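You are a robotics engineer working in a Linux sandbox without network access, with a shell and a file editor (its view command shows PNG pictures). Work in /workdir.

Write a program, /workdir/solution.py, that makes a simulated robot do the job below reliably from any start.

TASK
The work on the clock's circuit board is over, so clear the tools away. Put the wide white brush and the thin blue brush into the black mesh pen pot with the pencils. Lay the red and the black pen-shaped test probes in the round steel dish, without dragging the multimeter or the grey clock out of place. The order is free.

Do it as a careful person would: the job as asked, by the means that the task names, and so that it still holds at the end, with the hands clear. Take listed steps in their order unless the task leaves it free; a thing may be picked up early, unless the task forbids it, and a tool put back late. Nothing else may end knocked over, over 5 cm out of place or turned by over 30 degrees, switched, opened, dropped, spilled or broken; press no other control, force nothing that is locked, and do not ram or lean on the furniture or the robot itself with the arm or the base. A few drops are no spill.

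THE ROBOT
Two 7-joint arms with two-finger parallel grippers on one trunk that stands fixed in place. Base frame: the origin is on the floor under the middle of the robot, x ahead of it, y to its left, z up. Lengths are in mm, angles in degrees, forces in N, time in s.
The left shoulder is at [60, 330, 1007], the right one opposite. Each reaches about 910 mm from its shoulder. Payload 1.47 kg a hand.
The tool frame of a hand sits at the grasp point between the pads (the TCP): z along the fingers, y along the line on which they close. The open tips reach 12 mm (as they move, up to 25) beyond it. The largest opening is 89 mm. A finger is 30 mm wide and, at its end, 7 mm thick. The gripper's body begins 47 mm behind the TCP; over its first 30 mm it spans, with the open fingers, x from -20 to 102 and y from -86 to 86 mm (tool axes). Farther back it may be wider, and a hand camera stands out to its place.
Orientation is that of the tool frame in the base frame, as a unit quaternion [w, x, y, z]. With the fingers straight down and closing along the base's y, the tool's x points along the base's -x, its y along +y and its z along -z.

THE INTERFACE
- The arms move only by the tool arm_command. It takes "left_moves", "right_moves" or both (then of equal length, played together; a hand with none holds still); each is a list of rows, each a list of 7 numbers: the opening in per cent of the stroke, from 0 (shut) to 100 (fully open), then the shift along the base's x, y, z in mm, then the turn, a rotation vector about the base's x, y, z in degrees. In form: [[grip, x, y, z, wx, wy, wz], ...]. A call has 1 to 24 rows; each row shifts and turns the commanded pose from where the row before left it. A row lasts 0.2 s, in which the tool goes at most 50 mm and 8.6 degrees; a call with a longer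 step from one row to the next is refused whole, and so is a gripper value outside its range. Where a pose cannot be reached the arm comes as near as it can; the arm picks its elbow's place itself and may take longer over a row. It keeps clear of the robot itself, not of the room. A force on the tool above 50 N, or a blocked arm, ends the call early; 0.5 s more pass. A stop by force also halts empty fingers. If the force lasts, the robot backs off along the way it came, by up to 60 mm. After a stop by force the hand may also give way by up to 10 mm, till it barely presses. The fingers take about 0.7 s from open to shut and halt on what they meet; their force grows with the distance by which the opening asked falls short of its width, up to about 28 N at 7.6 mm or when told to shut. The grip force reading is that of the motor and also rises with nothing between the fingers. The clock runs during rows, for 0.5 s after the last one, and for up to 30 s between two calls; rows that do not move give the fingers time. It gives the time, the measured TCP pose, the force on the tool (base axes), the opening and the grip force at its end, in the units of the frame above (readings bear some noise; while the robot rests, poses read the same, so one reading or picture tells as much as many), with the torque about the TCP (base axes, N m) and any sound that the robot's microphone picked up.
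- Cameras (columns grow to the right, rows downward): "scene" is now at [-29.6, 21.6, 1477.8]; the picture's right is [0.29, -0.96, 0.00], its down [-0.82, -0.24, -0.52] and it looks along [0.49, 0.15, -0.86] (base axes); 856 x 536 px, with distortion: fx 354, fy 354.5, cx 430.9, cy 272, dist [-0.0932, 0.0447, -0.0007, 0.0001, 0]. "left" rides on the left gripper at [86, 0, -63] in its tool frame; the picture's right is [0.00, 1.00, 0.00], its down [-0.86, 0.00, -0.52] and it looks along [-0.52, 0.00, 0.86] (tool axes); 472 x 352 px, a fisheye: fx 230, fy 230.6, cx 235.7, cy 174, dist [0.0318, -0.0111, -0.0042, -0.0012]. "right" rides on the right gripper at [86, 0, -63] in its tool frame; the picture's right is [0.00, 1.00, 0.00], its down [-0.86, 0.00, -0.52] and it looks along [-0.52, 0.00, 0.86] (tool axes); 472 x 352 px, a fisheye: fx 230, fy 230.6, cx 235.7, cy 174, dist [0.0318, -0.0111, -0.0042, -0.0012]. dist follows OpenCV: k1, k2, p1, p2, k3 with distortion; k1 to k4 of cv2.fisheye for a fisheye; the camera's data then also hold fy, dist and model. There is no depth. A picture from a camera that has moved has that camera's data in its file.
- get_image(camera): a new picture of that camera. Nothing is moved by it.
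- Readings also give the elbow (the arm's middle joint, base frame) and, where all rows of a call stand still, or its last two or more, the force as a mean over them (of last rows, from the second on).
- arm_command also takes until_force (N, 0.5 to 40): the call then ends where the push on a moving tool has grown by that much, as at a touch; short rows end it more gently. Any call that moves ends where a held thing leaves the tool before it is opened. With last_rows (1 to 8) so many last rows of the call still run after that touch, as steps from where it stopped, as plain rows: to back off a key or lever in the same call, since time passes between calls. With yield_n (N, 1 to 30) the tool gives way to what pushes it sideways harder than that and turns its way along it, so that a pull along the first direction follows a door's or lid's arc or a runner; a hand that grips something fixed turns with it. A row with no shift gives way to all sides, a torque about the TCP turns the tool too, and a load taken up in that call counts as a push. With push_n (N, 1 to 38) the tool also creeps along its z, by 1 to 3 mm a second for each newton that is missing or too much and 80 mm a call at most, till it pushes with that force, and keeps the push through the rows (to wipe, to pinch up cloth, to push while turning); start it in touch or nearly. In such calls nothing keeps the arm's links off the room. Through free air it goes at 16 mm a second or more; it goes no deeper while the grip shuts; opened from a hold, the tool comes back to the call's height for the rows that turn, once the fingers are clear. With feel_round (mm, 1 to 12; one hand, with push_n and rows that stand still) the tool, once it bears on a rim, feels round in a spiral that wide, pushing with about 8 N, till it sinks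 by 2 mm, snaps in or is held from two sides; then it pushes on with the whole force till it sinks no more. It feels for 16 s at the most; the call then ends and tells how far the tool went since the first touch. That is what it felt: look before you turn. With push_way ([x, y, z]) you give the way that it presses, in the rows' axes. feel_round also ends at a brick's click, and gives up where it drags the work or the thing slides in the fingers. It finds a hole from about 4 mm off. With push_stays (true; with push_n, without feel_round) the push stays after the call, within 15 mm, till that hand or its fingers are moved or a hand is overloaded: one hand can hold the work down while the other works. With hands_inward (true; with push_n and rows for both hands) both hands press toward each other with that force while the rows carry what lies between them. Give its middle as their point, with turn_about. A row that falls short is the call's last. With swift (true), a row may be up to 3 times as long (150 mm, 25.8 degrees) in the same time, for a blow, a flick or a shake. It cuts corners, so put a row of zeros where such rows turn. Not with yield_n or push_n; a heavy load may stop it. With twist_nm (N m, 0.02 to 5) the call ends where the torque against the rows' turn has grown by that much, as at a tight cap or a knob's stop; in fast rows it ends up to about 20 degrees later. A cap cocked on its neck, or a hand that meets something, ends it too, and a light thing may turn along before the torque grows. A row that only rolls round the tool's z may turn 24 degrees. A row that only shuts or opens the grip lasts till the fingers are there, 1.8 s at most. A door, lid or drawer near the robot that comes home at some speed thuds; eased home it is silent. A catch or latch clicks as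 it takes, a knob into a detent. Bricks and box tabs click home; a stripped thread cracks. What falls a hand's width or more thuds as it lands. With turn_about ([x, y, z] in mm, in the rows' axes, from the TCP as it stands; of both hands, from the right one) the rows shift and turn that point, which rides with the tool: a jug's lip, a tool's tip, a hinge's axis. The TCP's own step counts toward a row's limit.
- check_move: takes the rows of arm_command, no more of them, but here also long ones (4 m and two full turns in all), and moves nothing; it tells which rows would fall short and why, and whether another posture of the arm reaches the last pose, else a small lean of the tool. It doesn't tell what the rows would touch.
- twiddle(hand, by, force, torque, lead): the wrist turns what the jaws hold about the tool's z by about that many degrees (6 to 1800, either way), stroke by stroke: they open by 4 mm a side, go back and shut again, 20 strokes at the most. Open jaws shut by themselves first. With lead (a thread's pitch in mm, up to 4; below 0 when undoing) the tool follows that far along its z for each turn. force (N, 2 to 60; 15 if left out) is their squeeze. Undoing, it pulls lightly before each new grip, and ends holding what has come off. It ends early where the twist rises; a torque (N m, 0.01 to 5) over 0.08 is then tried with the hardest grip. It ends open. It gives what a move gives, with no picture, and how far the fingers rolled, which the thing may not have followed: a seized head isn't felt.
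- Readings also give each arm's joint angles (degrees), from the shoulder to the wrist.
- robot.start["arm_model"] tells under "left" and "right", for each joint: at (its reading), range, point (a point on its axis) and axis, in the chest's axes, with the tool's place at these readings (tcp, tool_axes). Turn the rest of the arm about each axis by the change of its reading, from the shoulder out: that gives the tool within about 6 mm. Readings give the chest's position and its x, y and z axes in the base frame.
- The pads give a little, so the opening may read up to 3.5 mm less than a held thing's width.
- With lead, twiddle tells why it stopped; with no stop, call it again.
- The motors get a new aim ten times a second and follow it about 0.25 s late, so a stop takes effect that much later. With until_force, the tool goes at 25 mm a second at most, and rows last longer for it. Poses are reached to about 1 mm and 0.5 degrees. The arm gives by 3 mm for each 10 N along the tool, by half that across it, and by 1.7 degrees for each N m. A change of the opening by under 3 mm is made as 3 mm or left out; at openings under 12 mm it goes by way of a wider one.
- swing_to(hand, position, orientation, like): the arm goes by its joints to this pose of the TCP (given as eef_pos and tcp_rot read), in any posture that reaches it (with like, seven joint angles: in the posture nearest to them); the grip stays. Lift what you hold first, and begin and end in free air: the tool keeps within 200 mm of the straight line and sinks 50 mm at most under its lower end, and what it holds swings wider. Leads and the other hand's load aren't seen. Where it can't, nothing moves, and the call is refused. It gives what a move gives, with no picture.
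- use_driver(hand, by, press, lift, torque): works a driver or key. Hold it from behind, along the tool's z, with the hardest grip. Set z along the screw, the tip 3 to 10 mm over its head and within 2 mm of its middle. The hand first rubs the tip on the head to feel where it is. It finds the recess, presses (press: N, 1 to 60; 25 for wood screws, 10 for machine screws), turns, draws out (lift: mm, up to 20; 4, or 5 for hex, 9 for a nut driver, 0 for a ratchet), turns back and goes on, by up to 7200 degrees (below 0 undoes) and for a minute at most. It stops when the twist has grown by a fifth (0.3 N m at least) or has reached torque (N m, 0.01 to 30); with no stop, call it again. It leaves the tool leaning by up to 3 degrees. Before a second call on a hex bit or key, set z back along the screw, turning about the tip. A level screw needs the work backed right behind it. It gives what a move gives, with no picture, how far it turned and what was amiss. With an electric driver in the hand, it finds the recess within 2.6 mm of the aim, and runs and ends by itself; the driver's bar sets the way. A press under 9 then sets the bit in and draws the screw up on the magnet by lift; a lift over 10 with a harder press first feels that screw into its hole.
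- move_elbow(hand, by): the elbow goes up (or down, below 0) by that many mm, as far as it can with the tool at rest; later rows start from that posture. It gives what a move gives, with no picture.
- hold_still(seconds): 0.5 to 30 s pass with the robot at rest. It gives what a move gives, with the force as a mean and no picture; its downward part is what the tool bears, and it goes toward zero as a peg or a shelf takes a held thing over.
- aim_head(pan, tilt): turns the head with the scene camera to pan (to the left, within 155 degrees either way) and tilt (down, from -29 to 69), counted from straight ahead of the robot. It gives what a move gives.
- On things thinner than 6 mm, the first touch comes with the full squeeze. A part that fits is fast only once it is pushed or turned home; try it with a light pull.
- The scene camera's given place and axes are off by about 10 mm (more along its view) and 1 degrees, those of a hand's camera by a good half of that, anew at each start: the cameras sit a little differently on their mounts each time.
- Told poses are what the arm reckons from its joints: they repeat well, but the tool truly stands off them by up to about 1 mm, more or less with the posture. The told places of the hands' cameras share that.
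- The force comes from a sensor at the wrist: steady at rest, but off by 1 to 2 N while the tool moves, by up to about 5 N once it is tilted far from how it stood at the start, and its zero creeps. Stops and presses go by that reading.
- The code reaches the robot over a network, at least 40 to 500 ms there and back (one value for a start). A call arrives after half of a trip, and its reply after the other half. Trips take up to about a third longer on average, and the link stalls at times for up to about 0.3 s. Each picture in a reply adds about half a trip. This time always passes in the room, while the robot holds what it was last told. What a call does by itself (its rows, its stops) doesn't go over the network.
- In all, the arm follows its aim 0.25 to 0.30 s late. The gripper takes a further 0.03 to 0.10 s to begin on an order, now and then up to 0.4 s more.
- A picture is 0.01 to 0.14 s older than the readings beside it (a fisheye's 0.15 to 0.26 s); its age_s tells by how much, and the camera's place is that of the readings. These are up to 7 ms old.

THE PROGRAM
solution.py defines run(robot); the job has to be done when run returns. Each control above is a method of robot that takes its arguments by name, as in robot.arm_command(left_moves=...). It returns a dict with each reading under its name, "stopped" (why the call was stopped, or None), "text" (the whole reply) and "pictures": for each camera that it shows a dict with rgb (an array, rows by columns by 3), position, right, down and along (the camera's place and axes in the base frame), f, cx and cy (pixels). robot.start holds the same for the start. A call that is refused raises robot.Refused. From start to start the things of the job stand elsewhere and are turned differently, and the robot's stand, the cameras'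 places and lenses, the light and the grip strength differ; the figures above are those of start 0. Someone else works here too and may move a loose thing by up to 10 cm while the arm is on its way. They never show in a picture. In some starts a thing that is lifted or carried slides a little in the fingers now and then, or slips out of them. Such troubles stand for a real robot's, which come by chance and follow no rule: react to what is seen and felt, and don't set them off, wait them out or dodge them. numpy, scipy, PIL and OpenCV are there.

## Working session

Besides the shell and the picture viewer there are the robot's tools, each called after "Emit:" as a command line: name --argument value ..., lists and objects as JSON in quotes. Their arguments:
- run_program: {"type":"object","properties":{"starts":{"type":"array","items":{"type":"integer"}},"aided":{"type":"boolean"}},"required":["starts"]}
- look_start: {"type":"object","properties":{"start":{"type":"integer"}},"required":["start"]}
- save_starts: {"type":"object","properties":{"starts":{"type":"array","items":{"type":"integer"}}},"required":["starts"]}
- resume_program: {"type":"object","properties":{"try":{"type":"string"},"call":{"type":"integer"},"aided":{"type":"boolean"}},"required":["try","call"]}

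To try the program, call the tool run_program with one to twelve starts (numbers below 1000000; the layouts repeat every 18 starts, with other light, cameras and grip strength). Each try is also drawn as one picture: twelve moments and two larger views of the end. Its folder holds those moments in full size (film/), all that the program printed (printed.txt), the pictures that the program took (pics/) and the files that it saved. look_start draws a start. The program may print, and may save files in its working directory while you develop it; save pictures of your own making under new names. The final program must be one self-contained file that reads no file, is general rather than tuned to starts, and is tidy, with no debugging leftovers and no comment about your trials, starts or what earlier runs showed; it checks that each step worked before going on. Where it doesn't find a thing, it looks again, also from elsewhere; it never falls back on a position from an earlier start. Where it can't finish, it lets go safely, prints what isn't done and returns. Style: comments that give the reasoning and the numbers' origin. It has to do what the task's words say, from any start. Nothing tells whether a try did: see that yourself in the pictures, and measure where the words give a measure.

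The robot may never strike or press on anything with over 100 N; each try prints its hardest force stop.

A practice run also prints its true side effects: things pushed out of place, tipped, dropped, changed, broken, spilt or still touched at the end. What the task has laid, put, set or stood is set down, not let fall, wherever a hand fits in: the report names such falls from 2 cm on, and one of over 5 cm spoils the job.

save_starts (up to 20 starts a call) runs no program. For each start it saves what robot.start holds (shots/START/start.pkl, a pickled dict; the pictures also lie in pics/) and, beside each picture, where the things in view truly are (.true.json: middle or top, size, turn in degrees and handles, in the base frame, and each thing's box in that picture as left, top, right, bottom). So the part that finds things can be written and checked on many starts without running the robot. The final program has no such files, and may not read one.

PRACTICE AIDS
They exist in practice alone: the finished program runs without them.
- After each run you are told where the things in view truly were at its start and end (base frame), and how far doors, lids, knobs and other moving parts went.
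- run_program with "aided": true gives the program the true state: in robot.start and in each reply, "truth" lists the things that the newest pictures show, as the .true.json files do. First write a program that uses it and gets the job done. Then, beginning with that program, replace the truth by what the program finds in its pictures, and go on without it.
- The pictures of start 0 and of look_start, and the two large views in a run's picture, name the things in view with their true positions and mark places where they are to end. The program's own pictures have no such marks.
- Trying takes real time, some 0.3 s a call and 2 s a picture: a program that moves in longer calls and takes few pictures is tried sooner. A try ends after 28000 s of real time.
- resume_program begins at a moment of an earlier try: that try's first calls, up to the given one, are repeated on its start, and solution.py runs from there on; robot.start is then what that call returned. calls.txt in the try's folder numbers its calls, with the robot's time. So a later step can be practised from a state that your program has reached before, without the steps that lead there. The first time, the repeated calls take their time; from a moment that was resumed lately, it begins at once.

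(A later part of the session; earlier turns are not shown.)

```bash
cd /workdir && cat dev/hooks.py && cat dev/rn.py && cat dev/lg.sh && sh dev/lg.sh 033_start116 400 660 170
```

```text
# ==== DEV HOOKS
import builtins, pickle, time, traceback
np.set_printoptions(suppress=True, precision=1, linewidth=250)
_S = {'seen': [], 'n': 0, 'truth': {}, 't': 0, 'save': True}
def _log(*a):
    with open('log.txt', 'a') as f: builtins.print('%5.0f' % _S['t'], *a, file=f)
def print(*a):
    _log('PRINT', *a); builtins.print('%.0f' % _S['t'], *a)
def _st(s): return 'None' if s is None else f'{s.shape.name} {s.centre} {np.round(s.axis*100).astype(int)} sc {s.score:.2f}'
def _wrap(cls, name, fmt):
    f = getattr(cls, name)
    def g(self, *a, **k):
        t = time.time()
        try: r = f(self, *a, **k)
        except Setback as e:
            _log(name, 'SETBACK', e); raise
        m = fmt(self, r, *a, **k)
        if m is not None: _log(name, m, '(%.0fs)' % (time.time() - t))
        return r
    setattr(cls, name, g)
_note = Arm.note
def _n(self, reply):
    _note(self, reply); _S['t'] = reply.get('t', 0); self.reply = reply
Arm.note = _n
class _R:
    def __init__(s, r): s.r = r
    def __getattr__(s, k): return getattr(s.r, k)
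    def get_image(s, camera):
        r = s.r.get_image(camera=camera); _S['truth'] = r.get('truth') or []; return r
def _look(self, v):
    p = dict(v.picture); p.update(cam=self.side, truth=_S['truth'], mount=self.mount, held=None if not self.held else (self.held.shape.name, self.held.centre, self.held.axis),
                                  state={k: x for k, x in self.reply.items() if k not in ('pictures', 'truth', 'text')})
    pickle.dump(p, open(f"p{_S['n']:03d}_{self.side}.pkl", 'wb')); _S['n'] += 1
    T = [(t['name'][:6], t['centre'], t.get('yaw'), t.get('tilt')) for t in _S['truth'] if any(w in t['name'] for w in ('probe', 'brush', 'pot', 'dish', 'multim', 'pencil'))]
    new = [t for t in T if t not in _S.setdefault('seen', [])]; _S['seen'] += new
    return f"p{_S['n']-1:03d} {self.side} cam {v.position} " + ' '.join(f"{n}{np.int32(c).tolist()}y{y:.0f}t{tl}" for n, c, y, tl in new)
_wrap(Arm, 'look', _look)
_a = lambda s: f"{s.side} {s.position} q {np.int32(s.joints)} gap {s.gap} F {s.reply[s.side+'_contact_force']} {s.stopped or ''} {s.reply.get('sound') or ''}"
_wrap(Arm, 'follow', lambda s, r, *a, **k: _a(s))
_wrap(Arm, 'feel', lambda s, r, p, *a: f"to {p} " + _a(s)[:130])
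_wrap(Arm, 'swing', lambda s, r, q: None if r and np.abs(q - s.joints).max() < 12 else f"{r} want {np.int32(q)} " + _a(s))
_wrap(Arm, 'jaws', lambda s, r, g: _a(s) if g < 80 else None)
_wrap(Arm, 'can_follow', lambda s, r, p: None if r else 'NO')
_wrap(Job, 'find_home', lambda s, r, h, v, *a: f"{h} {r} {getattr(s.desk, h)} sc {_S.get('bp', 0):.2f} n{len(v)} " + (' '.join(_st(s.desk.sticks.get(p)) for p in PENCILS) if h == 'pot' and len(v) > 1 else ''))
_wrap(Job, 'find_stick', lambda s, r, sh, *a: _st(r) + (f' home {s.is_home(r)}' if r else ' ' + sh.name))
_wrap(Job, 'choose_grip', lambda s, r, pl, st, home, *a: f"{pl.arm.side} {home} " + ('NONE' if r is None else f"grip {r.cost:.0f} gap {r.gap:.0f} s {(r.position-st.centre)@st.axis:.0f} {r.position} z {np.round(r.tool[:,2]*100)} x {np.round(r.tool[:,0]*100)} q {np.int32(r.above)}"))
_wrap(Job, 'see_in_hand', lambda s, r, arm, v: f"{arm.held.centre} {np.round(arm.held.axis*100)} world " + _st(arm.held_stick()))
_wrap(Job, 'pick_up', lambda s, r, arm, *a: f"held {arm.held.centre} {np.round(arm.held.axis*100)}")
_wrap(Job, 'lower', lambda s, r, arm, pose, home, *k: f"{r} cost {pose.cost:.0f} z {np.round(pose.tool[:,2]*100)} x {np.round(pose.tool[:,0]*100)} off {arm.position-pose.position} " + _st(arm.held_stick()))
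_wrap(Planner, 'clear_steps', lambda s, r, p, sh: f'{r} of {len(p)}')
_wrap(Job, 'survey', lambda s, r: f"floor {s.desk.floor:.1f} edges {s.desk.front} {s.desk.right} {s.desk.left}")
_init = Job.__init__
def _i(self, robot): _init(self, robot); _S['job'] = self
Job.__init__ = _i
def _dump():
    J = _S['job']; d = J.desk
    pickle.dump(dict(desk={k: v for k, v in d.__dict__.items() if k not in ('field', 'sticks')}, sticks={k.name: (v.centre, v.axis) for k, v in d.sticks.items()},
                     arms={h: dict(joints=a.joints, position=a.position, tool=a.tool, gap=a.gap, held=a.held and (a.held.shape.name, a.held.centre, a.held.axis)) for h, a in J.arms.items()}), open('s%04d.pkl' % _S['t'], 'wb'))
def _pre(name):
    f = getattr(Job, name)
    def g(self, *a, **k): _dump(); return f(self, *a, **k)
    setattr(Job, name, g)
for _x in ('put_away', 'hover', 'recover'): _pre(_x)
_wrap(Job, 'carry', lambda s, r, arm, way: 'clear %.0f elbow %s' % (s.planners[arm.side].body_clearance(arm.joints[None])[0], arm.reply[arm.side + '_elbow']))
_bp, _cal, _rf = best_place, calibrate, refine
def best_place(*a):
    r = _bp(*a); _S['bp'] = r[0]; return r
def calibrate(*a):
    r = _cal(*a); _log('calib', np.round(r[0], 2).tolist(), '%.1f %.2f' % r[1:]); return r
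def refine(g, v, d, spread, *a, **k):
    r = _rf(g, v, d, spread, *a, **k)
    if spread == 2.5 or abs(norm(d[0]) - .4) < .01: _log('  seen', _st(r), 'apart %.1f' % r.apart(g))
    return r
_run = run
def run(robot):
    t = time.time()
    try: _run(_R(robot))
    except Exception:
        _log(traceback.format_exc()); raise
    _log('END real %.0f' % (time.time() - t))
import sys,glob,pickle,os,time,re; sys.path.insert(0,'/workdir/dev')
for f in sorted(glob.glob('/workdir/src/[a-z]_*.py')): exec(compile(open(f).read(),f,'exec'))
np.set_printoptions(suppress=True,precision=2,linewidth=220)
def save(f,im): cv2.imwrite('/workdir/v/'+f,np.ascontiguousarray(np.clip(np.nan_to_num(im),0,255).astype(np.uint8)[...,::-1]))
def tile(ims,cols):
    ims=list(ims)
    while len(ims)%cols: ims.append(ims[0]*0)
    return np.vstack([np.hstack(ims[i:i+cols]) for i in range(0,len(ims),cols)])
def g3(m,a=255,b=0): return np.dstack([np.nan_to_num(m*a+b,nan=90),np.nan_to_num(m*a+b),np.nan_to_num(m*a+b)])
def st(s): return 'None' if s is None else f'{s.shape.name} {np.round(s.centre,1)} {np.round(s.axis*100).astype(int)} sc {s.score:.2f}'
class Run:
    def __init__(s,name):
        s.d=glob.glob(f'/workdir/runs/{name}*')[0] if '_' not in name else f'/workdir/runs/{name}'
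        s.files=sorted(glob.glob(s.d+'/p[0-9]*.pkl')); s.log=open(s.d+'/log.txt').read()
        s.floor=float(re.search(r'survey floor ([\d.]+)',s.log).group(1)); s.pal={}; s.mount={}
        s.nsurvey=len(re.findall(r'look p',s.log[:s.log.index('survey floor')]))
        for h in('right','left'):
            mine=[i for i,f in enumerate(s.files) if h in f]; later=[i for i in mine if i>=s.nsurvey]
            s.mount[h]=s.p(later[0])['mount'] if later else np.zeros(6)
            V=[s.raw(i) for i in mine if i<s.nsurvey]
            s.pal[h]=Palette(V,grid(np.arange(490,800,3),np.arange(-260,580,3),s.floor).reshape(-1,3))
    def p(s,i): return pickle.load(open(s.files[i],'rb'))
    def raw(s,i):
        p=s.p(i); t=p['state'];h=p['cam']; q=t[h+'_tcp_rot']
        v=View(p,np.array(t[h+'_eef_pos']),Rotation.from_quat([*q[1:],q[0]]).as_matrix(),t[h+'_finger_gap']); v.remount(s.mount[h]); return v
    def v(s,i):
        v=s.raw(i); v.classify(s.pal[v.picture['cam']]); return v
    def truth(s,i,name): return [t for t in s.p(i)['truth'] if name in t['name']]
def crop(v,im,c,half=60,sc=3):
    u=v.project(np.array(c,float)); M=np.float32([[sc,0,half*sc-u[0]*sc],[0,sc,half*sc-u[1]*sc]])
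    return cv2.warpAffine(np.nan_to_num(im).astype(np.float32),M,(int(2*half*sc),)*2,flags=cv2.INTER_CUBIC)

class FakeRobot:
    def __init__(s,start): s.start=pickle.load(open(f'/workdir/shots/{start%18}/start.pkl','rb'))
def load(R,sf):
    """A Job in the dumped state."""
    start=int(re.search(r'start(\d+)',R.d).group(1)); J=Job(FakeRobot(start)); S=pickle.load(open(R.d+'/'+sf,'rb'))
    J.desk.__dict__.update(S['desk']); J.desk.field=None
    by={s.name:s for s in (*HANDLING,*PENCILS)}
    J.desk.sticks={by[k]:Stick(by[k],*v,0.8) for k,v in S['sticks'].items()}
    for h,a in S['arms'].items():
        held=a.pop('held'); J.arms[h].__dict__.update(a); J.arms[h].held=held and Stick(by[held[0]],*held[1:])
    return J
#!/bin/bash
# lg.sh run from to [width]
awk -v a=$2 -v b=$3 '$1+0>=a && $1+0<=b' /workdir/runs/$1/log.txt | grep -v "look p.*\]  (" | sed -E 's/ \([0-9]+s\)$//; s/ +/ /g; s/\[ /[/g; s/stopped in row [0-9]+ \((left|right) hand\)://; s/yellow pencil.*//; s/ q \[[^]]*\]//' | cut -c1-${4:-170}
 414 find_home pot True [534.6 -194.6 752.9] sc 0.31 n3 
 414 find_stick blue brush [545.7 -206.5 827.3] [55 -13 83] sc 0.70 home True
 433 find_stick white brush [631.5 105.5 776.5] [-96 15 -22] sc 0.77 home False
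 433 choose_grip right pot grip 141 gap 39 s 50 [578.2 111.7 785.3] z [46. 6. -88.] x [88. -17. 45.]
 443 jaws right [592.4 122.5 964.7] gap 38.8 F [-0.2, -0.1, 0.2] 
 448 seen white brush [629.8 105.7 776.1] [-96 15 -22] sc 0.77 apart 1.8
 449 follow right [577.9 111.8 870.2] gap 38.8 F [-0.1, 0.2, -0.1] 
 452 feel to [578.2 111.5 805.3] right [578.6 111.3 805. ] gap 38.8 F [0.0, 0.1, 0.0] 
 454 seen white brush [631.4 105.3 776.5] [-96 15 -22] sc 0.75 apart 0.2
 455 follow right [578.6 112.2 804.9] gap 38.8 F [-0.1, 0.0, -0.2] 
 457 feel to [578.2 111.5 791.3] right [578.2 111.3 791.2] gap 38.8 F [-0.3, 0.0, 0.0] 
 459 feel to [578.2 111.5 779.3] right [578.6 111.7 784.6] gap 38.8 F [-0.3, 0.1, 0.9]  the force on 
 461 jaws right [579.1 110.6 784.4] gap 27.0 F [-1.0, -2.8, 7.1] 
 463 follow right [578.1 111.4 865.1] gap 26.2 F [-0.1, 0.1, -0.4] 
 463 pick_up held [43.1 0. 31.5] [-97. 0. -24.]
 472 follow right [521.1 -238.6 1039.8] gap 26.2 F [-0.4, 0.2, 0.1] 
 472 carry clear 44 elbow [84.0, -348.1, 1303.0]
 486 find_home pot True [535. -195.8 752.9] sc 0.39 n2 
 486 see_in_hand [42.2 0. 34.7] [-97. -0. -25.] world white brush [529.3 -216.5 990.5] [0 -1 100] sc 0.00
 488 follow right [520.5 -241. 1040.1] gap 26.2 F [-0.2, 0.4, -0.1] 
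 497 feel to [521. -240.3 909.2] right [521.3 -241.6 908.3] gap 26.2 F [-0.2, 0.3, 0.1] 
 500 feel to [521.1 -240. 880.2] right [520.6 -240.2 893.6] gap 26.2 F [-0.4, 0.2, 0.4]  the force
 501 find_home pot True [415. -69.4 752.9] sc 0.43 n1 
 501 lower False cost 67 z [33. 91. -24.] x [-8. -23. -97.] off [-0.4 -0.1 -1.6] white brush [528.6 -217.7 844.4] [0 -2 100] sc 0.00
 504 follow right [520.7 -241.5 1040.6] gap 26.2 F [-0.1, 0.5, -0.1] 
 504 PRINT Setback: no way to put the white brush in its place.
 520 follow right [578.1 110.5 872.8] gap 26.2 F [-0.1, 0.1, -0.2] 
 520 carry clear 44 elbow [223.1, -207.1, 1224.1]
 525 feel to [578.2 110.4 801.2] right [577.9 110.7 800.9] gap 26.2 F [-0.1, 0.1, -0.1] 
 528 feel to [578.2 110.4 772.2] right [577.6 110.5 784.9] gap 26.2 F [0.0, 0.1, 0.1]  the force on 
 528 lower True cost 22 z [47. 6. -88.] x [88. -17. 45.] off [-0.6 0.1 -2.3] white brush [630.9 105.6 773.7] [-96 15 -22] sc 0.00
 529 jaws right [577.5 110.5 784.9] gap 39.1 F [0.0, 0.1, -0.1] 
 531 follow right [577.8 110.2 809.1] gap 39.1 F [-0.1, 0.0, -0.2] 
 532 jaws right [578.1 110.1 809. ] gap 39.1 F [-0.2, 0.0, -0.2] 
 533 follow right [577.3 110.9 833. ] gap 39.1 F [-0.1, 0.0, -0.4] 
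 552 find_home pot True [535.1 -195. 752.9] sc 0.35 n3 
 552 find_stick blue brush [545.6 -206.2 826.9] [55 -13 82] sc 0.71 home True
 570 find_stick white brush [628.4 104.8 775.6] [-97 15 -21] sc 0.76 home False
 570 choose_grip right pot grip 97 gap 39 s 47 [579.9 112.4 780.4] z [14. -2. -99.] x [-98. 15. -14.]
 582 jaws right [595.9 121.8 964.6] gap 39.1 F [-0.1, -0.1, -0.2] 
 586 seen white brush [630.5 105.2 776. ] [-97 15 -21] sc 0.79 apart 2.3
 587 follow right [580.6 113.1 865. ] gap 39.1 F [-0.2, 0.1, 0.0] 
 591 feel to [580. 112.9 800.4] right [580.1 112.4 800.7] gap 39.1 F [-0.1, -0.1, 0.0] 
 592 seen white brush [630.8 105.4 776.1] [-97 15 -21] sc 0.75 apart 2.5
 594 follow right [580. 114. 801.] gap 39.1 F [-0.1, 0.2, 0.1] 
 595 feel to [580.1 113.5 786.4] right [580. 112.8 785.1] gap 39.1 F [-0.3, 0.1, 0.1] 
 597 feel to [580.1 113.5 774.4] right [580.4 114. 779.4] gap 39.1 F [-0.1, -0.2, 0.5]  the f
 600 jaws right [582. 112.8 780.3] gap 25.8 F [-1.3, -2.8, 7.9] 
 602 follow right [580.2 113.8 859.7] gap 25.8 F [0.0, 0.2, -0.5] 
 602 pick_up held [-45.8 0. 12.4] [100. 0. 7.]
 609 follow right [523.4 -234.5 1035.3] gap 25.8 F [0.0, 0.3, -0.1] 
 609 carry clear 44 elbow [136.9, -355.9, 1294.0]
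 623 find_home pot True [534.6 -196.1 752.9] sc 0.41 n2 
 623 see_in_hand [-48. -0. 15.6] [100. 0. 6.] world white brush [530. -216. 988.7] [0 -2 100] sc 0.00
 626 follow right [521.6 -236.8 1037.2] gap 25.8 F [-0.2, 0.4, 0.1] 
 634 feel to [522.2 -236.3 906.7] right [521.5 -236.6 906. ] gap 25.8 F [-0.3, 0.3, 0.1] 
 637 feel to [522.3 -236. 877.7] right [522.8 -237.1 891.3] gap 25.8 F [0.1, 0.2, 0.4]  the
 638 find_home pot True [414.6 -70.2 752.9] sc 0.41 n1 
 638 lower False cost 62 z [34. 94. 7.] x [-2. -7. 100.] off [0.6 -0.9 -1.4] white brush [529.3 -219.6 844.4] [0 0 100] sc 0.00
 642 follow right [521.4 -237.2 1037.8] gap 25.8 F [-0.1, 0.2, -0.2] 
 642 PRINT Setback: no way to put the white brush in its place.
 656 follow right [579. 113.5 866.7] gap 25.8 F [-0.1, 0.5, -0.3] 
 656 carry clear 44 elbow [256.9, -187.1, 1178.0]
```

```bash
cd /workdir && cat src/d_arm.py src/e_desk.py
```

```text
# ---------------------------------------------------------------------------------- the arms

EMPTY = 3.5             # shut fingers that read less hold a lead at the most
ROWS_PER_CALL = 24


class Setback(Exception):
    """A step did not work as planned; the job goes on with a fresh look."""


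class Chain:
    """The kinematics of one arm, for many postures at a time."""

    def __init__(self, start, side):
        model, chest = start["arm_model"][side], np.array(start["chest position"])
        self.at, self.limits = np.array(model["at"]), np.array(model["range"])
        self.points, self.tcp = np.array(model["point"]) + chest, np.array(model["tcp"]) + chest
        self.axes = unit(np.array(model["axis"], float))
        self.tool = Rotation.from_matrix(np.array(model["tool_axes"]).T).as_matrix()

    def forward(self, joints):
        """The TCP, the tool's orientation, and a point on each joint's axis with that axis."""
        rotation, shift = np.tile(np.eye(3), (len(joints), 1, 1)), np.zeros((len(joints), 3))
        points, axes = [], []
        for point, axis, angle in zip(self.points, self.axes, (joints - self.at).T):
            points.append(rotation @ point + shift)
            axes.append(rotation @ axis)
            rotation = rotation @ turn(axis, angle)
            shift = points[-1] - rotation @ point
        return rotation @ self.tcp + shift, rotation @ self.tool, np.stack(points, 1), np.stack(axes, 1)

    def inverse(self, positions, tools, joints=None, roll=0.0):
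        """Postures for these poses, and which of them are sound.

        They start from the given joints, or else elbow up with the forearm rolled as given. The
        third joint stays as it starts, which keeps the elbow high above the desk.
        """
        if joints is None:
            wrist = positions - 247 * tools[:, :, 2] - self.points[0]       # 247 mm behind the TCP
            joints = np.tile([0.0, 10, 0, 100, roll, 70, 0], (len(positions), 1))
            joints[:, 0] = np.degrees(np.arctan2(wrist[:, 1], wrist[:, 0])) * np.sign(self.axes[0, 2])
            twist = self.forward(joints)[1].transpose(0, 2, 1) @ tools
            joints[:, 6] = np.degrees(np.arctan2(twist[:, 1, 0] - twist[:, 0, 1], twist[:, 0, 0] + twist[:, 1, 1]))
            joints[:, 6] *= np.sign(self.axes[6] @ self.tool[:, 2])
        joints, free = np.array(np.broadcast_to(joints, (len(positions), 7)), float), [0, 1, 3, 4, 5, 6]
        for _ in range(18):
            position, tool, points, axes = self.forward(joints)
            # Damped least squares, in which 300 mm weigh as much as one radian.
            rotation = Rotation.from_matrix(tools @ tool.transpose(0, 2, 1)).as_rotvec()
            error = np.c_[(positions - position) / 300, rotation]
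            slope = np.concatenate([np.cross(axes, position[:, None] - points) / 300, axes], 2)[:, free]
            step = np.degrees(np.linalg.solve(slope @ slope.transpose(0, 2, 1) + 1e-3 * np.eye(6),
                                              slope @ error[..., None])[..., 0])
            joints[:, free] += step * np.minimum(1, 25 / (np.abs(step).max(1, keepdims=True) + 1e-9))
        joints = (joints + 180) % 360 - 180
        # The elbow is straight at 23 degrees and the wrist at 0; both are singular there.
        sound = (np.abs(error).max(1) < 3e-3) & (self.margin(joints) > 6) & (joints[:, 3] > 36) & (joints[:, 5] > 15)
        return joints, sound

    def margin(self, joints):
        return np.minimum(joints - self.limits[:, 0], self.limits[:, 1] - joints).min(-1)

    def links(self, joints):
        """Points along the arm from the elbow to the hand; the links are within 55 mm of them."""
        position, tool, points, _ = self.forward(joints)
        corners = np.stack([points[:, 3], points[:, 5], points[:, 6], position - 110 * tool[:, :, 2]], 1)
        share_of = np.linspace(0, 1, 7)[:, None, None, None]
        return np.concatenate(corners[:, :-1] + share_of * (corners[:, 1:] - corners[:, :-1]), 1)


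class Arm:
    """One arm with its gripper and its camera."""

    def __init__(self, robot, side):
        self.robot, self.side, self.chain = robot, side, Chain(robot.start, side)
        self.grip = 100.0
        self.held = None            # the stick in the fingers, in the tool frame
        self.mount, self.palette = np.zeros(6), None
        self.note(robot.start)

    def note(self, reply):
        w, x, y, z = reply[f"{self.side}_tcp_rot"]
        self.position = np.array(reply[f"{self.side}_eef_pos"], float)
        self.tool = Rotation.from_quat([x, y, z, w]).as_matrix()
        self.joints = np.array(reply[f"{self.side}_joint angles"], float)
        self.gap = reply[f"{self.side}_finger_gap"]
        self.stopped = reply.get("stopped")

    def rows(self, poses, step, angle):
        """The rows that lead through the poses, none longer than the step or the angle."""
        rows, position, tool = [], self.position, self.tool
        for next_position, next_tool in poses:
            shift = next_position - position
            rotation = Rotation.from_matrix(next_tool @ tool.T).as_rotvec(degrees=True)
            count = int(max(1, np.ceil(norm(shift) / step), np.ceil(norm(rotation) / angle)))
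            rows += [[self.grip, *(shift / count).tolist(), *(rotation / count).tolist()]] * count
            position, tool = next_position, next_tool
        return rows

    def send(self, rows, **options):
        try:
            self.note(self.robot.arm_command(**{f"{self.side}_moves": rows}, **options))
        except self.robot.Refused as refusal:
            raise Setback(f"the robot refused a move: {refusal}")

    def command(self, rows, **options):
        """Play the rows; tells whether they were broken off for no good reason."""
        for i in range(0, len(rows), ROWS_PER_CALL):
            self.send(rows[i:i + ROWS_PER_CALL], **options)
            # The robot also halts when a lead slides off the fingers. Only their gap, once they
            # have had time to close, tells whether the tool itself is gone.
            halted = "left the tool" in (self.stopped or "")
            if halted:
                self.send([[self.grip, 0, 0, 0, 0, 0, 0]] * 2)
            if self.held and self.gap < EMPTY:
                name, self.held = self.held.shape.name, None
                raise Setback(f"the {name} slipped out of the fingers")
            if halted or self.stopped:
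                return halted
        return False

    def move(self, poses, step, angle, **options):
        """Go through the poses, and take the way up again after a needless halt."""
        for _ in range(5):
            if not self.command(self.rows(poses, step, angle), **options):
                break
            away = [norm(position - self.position) + angle_between(tool, self.tool) for position, tool in poses]
            poses = poses[np.argmin(away):]

    def follow(self, poses, step=25, angle=5):
        """Go through these poses in free air."""
        self.move(poses, step, angle)
        position, tool = poses[-1]
        if norm(self.position - position) > 8 or angle_between(self.tool, tool) > 4:
            raise Setback(f"the {self.side} arm fell short of its pose")

    def feel(self, position, force, step):
        """Go straight toward the position till the tool touches something; tells whether it did."""
        self.move([(position, self.tool)], step, 5, until_force=force)
        return bool(self.stopped)

    def press(self):
        """Bear on the ground with some 8 N. Tips that merely touch it ride up over a thin brush."""
        self.command([[self.grip, 0, 0, -5, 0, 0, 0]])

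    def withdraw(self, rise):
        """Draw the empty hand away: a level one goes backward first, off the brush that it stood up."""
        back = self.position - 55 * self.tool[:, 2] * (self.tool[2, 2] > -0.7)
        self.command(self.rows([(back, self.tool)], 12, 5) + [[self.grip, 0, 0, rise / 4, 0, 0, 0]] * 4)

    def can_follow(self, poses):
        """Ask the robot, which picks the elbow's place itself, whether it gets through the poses."""
        stride = int(np.ceil(len(poses) / 20))
        rows = self.rows(poses[::-stride][::-1], np.inf, np.inf)
        return not self.robot.check_move(**{f"{self.side}_moves": rows}).get(f"{self.side} hand would fall short")

    def swing(self, joints):
        """Go to a posture by the joints; tells whether the robot took the order."""
        position, tool = [value[0] for value in self.chain.forward(joints[None])[:2]]
        x, y, z, w = Rotation.from_matrix(tool).as_quat().tolist()
        try:
            self.note(self.robot.swing_to(hand=self.side, position=position.tolist(),
                                          orientation=[w, x, y, z], like=joints.tolist()))
        except self.robot.Refused:
            return False
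        if norm(self.position - position) > 10:
            raise Setback(f"the {self.side} arm was stopped on its way")
        return True

    def jaws(self, gap):
        self.grip = float(np.clip(gap / 0.889, 0, 100))     # the stroke is 88.9 mm
        if gap > 0:
            self.held = None
        self.command([[self.grip, 0, 0, 0, 0, 0, 0]] * 2)

    def look(self):
        # A picture is up to a quarter of a second older than its pose, so the arm has to be at rest.
        self.note(self.robot.hold_still(seconds=0.5))
        view = View(self.robot.get_image(camera=self.side)["pictures"][self.side], self.position, self.tool, self.gap)
        view.remount(self.mount)
        if self.palette:
            view.classify(self.palette)
        return view

    def held_stick(self):
        """What the fingers hold, in the base frame."""
        return Stick(self.held.shape, self.position + self.tool @ self.held.centre, self.tool @ self.held.axis)

    def hold(self, stick):
        self.held = in_tool(stick, self.position, self.tool)


def in_tool(stick, position, tool):
    return Stick(stick.shape, (stick.centre - position) @ tool, stick.axis @ tool)


# ---------------------------------------------------------------------------------- the desk

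def outline_distance(points, centre, outline):
    """The distance from a body of revolution whose wall runs through these (radius, height) pairs."""
    flat = np.stack([norm(points[..., :2] - centre[:2]), points[..., 2] - centre[2]], -1)
    distance = np.inf
    for a, b in zip(np.array(outline[:-1]), np.array(outline[1:])):
        along = np.clip((flat - a) @ (b - a) / ((b - a) @ (b - a)), 0, 1)
        distance = np.minimum(distance, norm(flat - a - along[..., None] * (b - a)))
    return distance


class Desk:
    """What is known of the desk: the mat, the clutter on it, the two containers and the sticks."""

    xs, ys = np.arange(360.0, 940, 2), np.arange(-380.0, 700, 2)    # all that the arms reach of it

    def __init__(self, floor):
        self.floor = floor
        self.heights = np.full((len(self.xs), len(self.ys)), CLUTTER_HEIGHT)
        self.leads = np.zeros_like(self.heights)
        self.front, self.right, self.left = self.xs[0], self.ys[0], self.ys[-1]
        self.pot = self.dish = self.field = None
        self.sticks = {}

    def window(self, spot, reach, step=2):
        """The grid's coordinates within reach of a spot."""
        return [values[np.abs(values - middle) <= reach][::step // 2]
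                for values, middle in zip((self.xs, self.ys), spot)]

    def map_clutter(self, views, xs, ys, without=None):
        """Renew the maps of heights and leads in a window; what the views do not show stays as it was."""
        heights = clutter_heights(views, self.floor, xs, ys, without)
        cells = np.ix_(np.isin(self.xs, xs), np.isin(self.ys, ys))
        self.heights[cells] = np.where(np.isnan(heights), self.heights[cells], heights)
        # The edges of broad things are thin dark lines too.
        broad = cv2.morphologyEx(np.uint8(self.heights[cells] > 12), cv2.MORPH_OPEN, np.ones((7, 7)))
        self.leads[cells] = lead_traces(views, self.floor, xs, ys, without) * (1 - cv2.dilate(broad, np.ones((9, 9))))
        self.field = None

    def find_edges(self):
        """The mat's edges, from patches of bare mat at least 30 mm wide."""
        bare = cv2.morphologyEx(np.uint8(self.heights == 0), cv2.MORPH_OPEN, np.ones((15, 15)))
        i, j = np.nonzero(bare)
        if len(i) < 10000:
            raise Setback("the mat was not found")
        # The mat's printed border, 10 mm wide, does not count as bare.
        self.front, self.right = self.xs[i.min()] - 10, self.ys[j.min()] - 10
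        self.left = self.right + MAT_WIDTH

    def clutter_distance(self, points):
        """The distance from the mapped clutter, negative inside it. Leads are too low to count."""
        if self.field is None:
            heights, cells = self.heights * (self.heights > 12), grid(self.xs, self.ys, 0)
            heights[self.xs < self.front] = 0
            for centre, radius in ((self.pot, POT_RADIUS), (self.dish, DISH_RADIUS)):
                if centre is not None:
                    heights[norm(cells[..., :2] - centre[:2]) < radius + 4] = 0
            solid = heights[..., None] > np.arange(0, CLUTTER_HEIGHT + 40, 4)
            outside, inside = [distance_transform_edt(part, (2, 2, 4)) for part in (~solid, solid)]
            self.field = (outside - inside).astype(np.float32)
        index = (points - [self.xs[0], self.ys[0], self.floor + 2]) / [2, 2, 4]
        return map_coordinates(self.field, np.moveaxis(index, -1, 0), order=1, mode="nearest") - 1

    def things_distance(self, points, ignore=None):
        """The distance from the containers' walls and from all sticks but the one being handled."""
        distance = np.full(points.shape[:-1], 99.0)
        if self.pot is not None:
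            wall = outline_distance(points, self.pot, [(POT_RADIUS - 1, 0), (POT_RADIUS - 1, POT_HEIGHT)])
            distance = np.minimum(distance, wall - 2)
        if self.dish is not None:
            outline = [(DISH_FLOOR_RADIUS, DISH_FLOOR), (DISH_RADIUS - 1, DISH_HEIGHT)]
            wall = outline_distance(points, self.dish, outline)
            distance = np.minimum(distance, wall - 1)
        for shape, stick in self.sticks.items():
            if shape is not ignore:
                distance = np.minimum(distance, stick.distance(points) - shape.half_width)
        return distance

    def room_distance(self, points):
        """Only the mat is mapped; what stands round it is kept clear of as blocks along its edges."""
        far = 1e4
        blocks = [((self.front + 110, -far, -far), (far, self.right - 35, self.floor + 150)),     # jug
                  ((self.front + 230, -far, -far), (far, self.right - 170, far)),                 # computer
                  ((self.front + 460, -far, -far), (far, far, far)),                              # screen, lamp
                  ((-far, self.left + 85, -far), (far, far, far)),                                # wall
                  ((-far, self.left - 110, -far), (self.front - 20, far, self.floor + 160))]      # bed
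        return np.min([norm(points - np.clip(points, low, high)) for low, high in blocks], 0)

    def mat(self, points):
        """The mat's height under the points."""
        return np.full(points.shape[:-1], self.floor)

    def bowl(self, points):
        """How high the points of a thing in the dish must be: over its floor, its wall or its rim."""
        radius = norm(points[..., :2] - self.dish[:2])
        return self.floor + np.interp(radius, [DISH_FLOOR_RADIUS, DISH_RADIUS], [DISH_FLOOR, DISH_HEIGHT])

    def over_dish(self, points):
        return self.dish is not None and norm(points[..., :2] - self.dish[:2]) < DISH_RADIUS

    def ground(self, points):
        """The height of the mat, or of the dish's floor, under the points."""
        return self.mat(points) + DISH_FLOOR * self.over_dish(points)

    def cell(self, cells, points):
        """What a map of the desk holds at the points."""
        index = (points[..., :2] - [self.xs[0], self.ys[0]]) / 2
        return map_coordinates(cells, np.moveaxis(index, -1, 0), order=0, mode="nearest")

    def bears(self, shape, centres, axes):
        """Which poses are those of a stick at rest: on the desk, and nowhere near afloat."""
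        points = centres[..., None, :] + np.linspace(-1, 1, 15)[:, None] * shape.half_length * axes[..., None, :]
        under = self.floor + self.cell(self.heights, points)
        if self.dish is not None:
            under = np.where(self.over_dish(points), self.bowl(points), under)
        return ((centres[..., 0] > self.front - 10)
                & (centres[..., 2] < self.floor + CLUTTER_HEIGHT + shape.half_height + 2)
                & ((points[..., 2] - under).min(-1) < shape.half_height + 12))
```

```bash
cd /workdir && cat src/c_find.py | sed -n 150,262p; grep -n "look p" runs/033_start116/log.txt | awk '$2+0>=480 && $2+0<=505' | cut -c1-120; grep -h "survey" runs/033_start116/log.txt; grep -h "find_home pot" runs/033_start11[67]/log.txt | cut -c1-80
```

```text
    stick.score *= 1.25
    return stick


def find_standing(shape, views, pot):
    """Search the poses in which a stick stands on the pot's floor and leans on or in its rim."""
    spots = np.vstack([heading(np.arange(0, 360, step)) * r for r, step in ((34, 12), (24, 20), (12, 45))])
    feet = np.repeat(pot + spots + UP * (POT_FLOOR + 2), len(spots), 0)
    axes = unit(np.tile(pot + spots + UP * POT_HEIGHT, (len(spots), 1)) - feet)
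    found = [refine(guess, views, np.eye(3)[:2], 3, slide=len(shape.parts) > 1)
             for guess in best_of(shape, views, feet + shape.half_length * axes, axes, 3)]
    return max(found, key=lambda stick: stick.score)


def find_raised(shape, views, ground, spot):
    """Search the space above a spot for a stick in any direction, as across or against the pot."""
    start, end, _, colour = shape.parts[0]
    space = spot + np.vstack([grid(*[np.arange(-140, 141, 4)] * 2, z).reshape(-1, 3) for z in range(10, 160, 4)])
    # Only points on the stick show its colour in all views; lines are drawn through pairs of them.
    samples = seen_by(views, colour, space)
    points = space[np.argsort(np.where(np.isnan(samples), -0.4, -samples).max(0) - mean_seen(samples, 0))[:150]]
    first, second = np.random.default_rng(0).choice(points, (2, 400))
    axes = unit(second - first + 1e-3)
    support = (norm(np.cross(points - first[:, None], axes[:, None])) < 5).sum(1)
    poses = [(first[i] + sign * axes[i] * (shift - (start + end) / 2), sign * axes[i])
             for i, sign, shift in product(np.argsort(-support)[:40], (1, -1), range(-60, 61, 12))]
    centres, axes = map(np.array, zip(*poses))
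    sunk = ground(centres) - (centres[:, 2] - shape.half_length * np.abs(axes[:, 2]))
    likely = sunk < max(8, sunk.min() + 1)
    return max((refine(guess, views, frame(guess.axis, heading(20.0) + UP).T[:2], 3, ground)
                for guess in best_of(shape, views, centres[likely], axes[likely], 2)), key=lambda stick: stick.score)


def best_place(score, spots, step):
    """The best of the spots, climbed from the eight best apart to a third of a millimetre."""
    values, results = score(spots), []
    for _ in range(8):
        place, fine = spots[np.argmax(values)], step
        values[norm(spots - place) < 2 * step] = -np.inf
        while fine > 0.4:
            fine /= 2
            near = place + grid(*[np.arange(-2, 3) * fine] * 2, 0).reshape(-1, 3)
            scores = score(near)
            place = near[np.argmax(scores)]
        results.append((scores.max(), place))
    return max(results, key=lambda result: result[0])


def rings(views, colour, spots, radii, height):
    """Samples on circles round each spot, by view, spot, bearing and radius."""
    offsets = heading(np.arange(0, 360, 12.0))[:, None] * np.array(radii, float)[:, None] + UP * height
    return seen_by(views, colour, spots[:, None, None] + offsets)


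def share(values):
    """The mean over views and bearings, lessened where under half of them are in view."""
    return np.nansum(values, (0, 2)) / np.maximum(np.isfinite(values).sum((0, 2)), 0.5 * values[:, 0].size)


def find_pot(views, floor, xs, ys):
    """The mesh is all but transparent; the solid floor disc and the wire of the rim are not.

    Their contrast is capped, so that it has to be there all round. The pencils tell the pot from
    other round things. Only green is theirs alone, but one or two views may see that one end on.
    """
    colours = ("green",) if len(views) > 2 else ("green", "yellow")
    near_pencil = [cv2.dilate(blur(np.nan_to_num(sum(view.maps[c] for c in colours)), 1), np.ones((41, 41)))
                   for view in views]

    def score(spots):
        disc = rings(views, "dark", spots, (20, POT_RADIUS - 5, POT_RADIUS + 4), POT_FLOOR)
        rim = rings(views, "dark", spots, (POT_RADIUS - 5, POT_RADIUS - 0.5, POT_RADIUS + 4), POT_HEIGHT)
        contrasts = disc[..., :2].mean(-1) - disc[..., 2], rim[..., 1] - rim[..., ::2].mean(-1)
        pencil = mean_seen(np.array([view.read(image, spots + UP * 70) for view, image in zip(views, near_pencil)]), 0)
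        return sum(share(np.tanh(1.5 * contrast)) for contrast in contrasts) * (0.15 + 0.35 * ramp(pencil, 0, 0.4))
    return best_place(score, grid(xs, ys, floor).reshape(-1, 3), xs[1] - xs[0])


def find_dish(views, floor, xs, ys):
    """Steel mirrors the room, so it may be bright or dark; but it is never as blue as the mat."""
    def score(spots):
        rim = rings(views, "dull", spots, (DISH_RADIUS - 12, DISH_RADIUS - 3, DISH_RADIUS + 3), DISH_HEIGHT)
        edge = rings(views, "light", spots, (DISH_RADIUS - 1.5, DISH_RADIUS + 1.5), DISH_HEIGHT)
        return (0.5 * share(rim[..., :2].mean(-1) - rim[..., 2])
                + 0.5 * share(np.minimum(np.abs(edge[..., 0] - edge[..., 1]), 0.6)))
    return best_place(score, grid(xs, ys, floor).reshape(-1, 3), xs[1] - xs[0])


def clutter_heights(views, floor, xs, ys, without=None):
    """How high things may stand on each cell: a point through which a view sees the mat is empty.

    Cells that fewer than two views show are NaN. One stick may be left out of the clutter.
    """
    images = [view.without(without, 3.5, "mat", 1.0) for view in views]
    heights = np.zeros((len(xs), len(ys)))
    for height in np.arange(4.0, CLUTTER_HEIGHT + 1, 4.0):
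        plane = grid(xs, ys, floor + height - 2)
        bare = np.max([np.nan_to_num(view.read(image, plane)) for view, image in zip(views, images)], 0)
        heights[bare < 0.6] = height
    heights[np.isfinite(seen_by(views, "mat", grid(xs, ys, floor + 20))).sum(0) < 2] = np.nan
    return heights


def lead_traces(views, floor, xs, ys, without=None):
    """How surely a lead lies on each cell, or arches over it: two views must agree on the point."""
    images = [view.without(without, 0, "lead", 0.0) for view in views]
    samples = [[np.nan_to_num(view.read(image, grid(xs, ys, floor + height))) for view, image in zip(views, images)]
               for height in (2, 5, 8, 12)]
    return ramp(np.sort(samples, 1)[:, -2].max(0), 0.15, 0.45)


165:  486 look p047 left cam [ 410.4   12.7 1101.8]  (3s)
171:  501 look p048 left cam [ 410.4   12.7 1101.8]  (5s)
   65 survey floor 752.9 edges 452.0 -304.0 596.0 (283s)
   65 find_home pot True [ 534.8 -195.5  752.9] sc 0.35 n6 yellow pencil [ 524.6
   65 find_home pot True [ 534.8 -195.5  752.9] sc 0.35 n6 yellow pencil [ 524.6
  306 find_home pot True [ 534.6 -195.8  752.9] sc 0.36 n3 yellow pencil [ 520.4
  370 find_home pot True [ 535.8 -195.4  752.9] sc 0.49 n2 yellow pencil [ 526.2
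  385 find_home pot True [ 535.  -195.   752.9] sc 0.44 n1  (0s)
  414 find_home pot True [ 534.6 -194.6  752.9] sc 0.31 n3 yellow pencil [ 523.1
  486 find_home pot True [ 535.  -195.8  752.9] sc 0.39 n2 yellow pencil [ 525.9
  501 find_home pot True [415.  -69.4 752.9] sc 0.43 n1  (0s)
  552 find_home pot True [ 535.1 -195.   752.9] sc 0.35 n3 yellow pencil [ 525.2
  623 find_home pot True [ 534.6 -196.1  752.9] sc 0.41 n2 yellow pencil [ 526. 
  638 find_home pot True [414.6 -70.2 752.9] sc 0.41 n1  (0s)
  691 find_home pot True [ 534.  -194.8  752.9] sc 0.33 n3 yellow pencil [ 525.4
  761 find_home pot True [ 534.9 -195.8  752.9] sc 0.43 n2 yellow pencil [ 526.6
  777 find_home pot True [414.2 -70.1 752.9] sc 0.42 n1  (0s)
  829 find_home pot True [ 534.8 -194.8  752.9] sc 0.33 n3 yellow pencil [ 525.3
  902 find_home pot True [ 534.6 -195.8  752.9] sc 0.42 n2 yellow pencil [ 525.7
  918 find_home pot True [414.6 -69.8 752.9] sc 0.42 n1  (0s)
  970 find_home pot True [ 535.1 -195.   752.9] sc 0.34 n3 yellow pencil [ 525.5
 1043 find_home pot True [ 535.  -195.8  752.9] sc 0.44 n2 yellow pencil [ 526.8
 1059 find_home pot True [415.  -69.8 752.9] sc 0.43 n1  (0s)
 1112 find_home pot True [ 534.4 -194.6  752.9] sc 0.34 n3 yellow pencil [ 525.4
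 1188 find_home pot True [ 535.  -195.4  752.9] sc 0.42 n2 yellow pencil [ 526.7
 1205 find_home pot True [ 534.2 -196.1  752.9] sc 0.42 n1  (0s)
 1242 find_home pot True [ 534.2 -194.8  752.9] sc 0.28 n3 yellow pencil [ 523.6
   60 find_home pot True [ 540.4 -180.5  753.2] sc 0.48 n6 yellow pencil [ 548.6
   60 find_home pot True [ 540.4 -180.5  753.2] sc 0.48 n6 yellow pencil [ 548.6
  336 find_home pot True [ 541.  -181.4  753.2] sc 0.51 n3 yellow pencil [ 549.5
  397 find_home pot True [ 539.9 -181.4  753.2] sc 0.53 n3 yellow pencil [ 549. 
  438 find_home pot True [ 539.4 -181.   753.2] sc 0.49 n1  (0s)
  453 find_home pot True [ 540.5 -180.6  753.2] sc 0.49 n1  (0s)
  479 find_home pot True [ 539.5 -180.6  753.2] sc 0.45 n3 yellow pencil [ 549.1
  549 find_home pot True [ 540.5 -180.2  753.2] sc 0.39 n2 yellow pencil [ 549.5
  564 find_home pot True [ 560.5 -167.5  753.2] sc 0.38 n1  (0s)
  614 find_home pot True [ 539.6 -181.2  753.2] sc 0.46 n3 yellow pencil [ 548.7
  685 find_home pot True [ 539.8 -180.2  753.2] sc 0.39 n1  (0s)
  700 find_home pot True [ 554.8 -167.9  753.2] sc 0.36 n1  (0s)
  734 find_home pot True [ 540.8 -181.2  753.2] sc 0.43 n3 yellow pencil [ 549.2
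```

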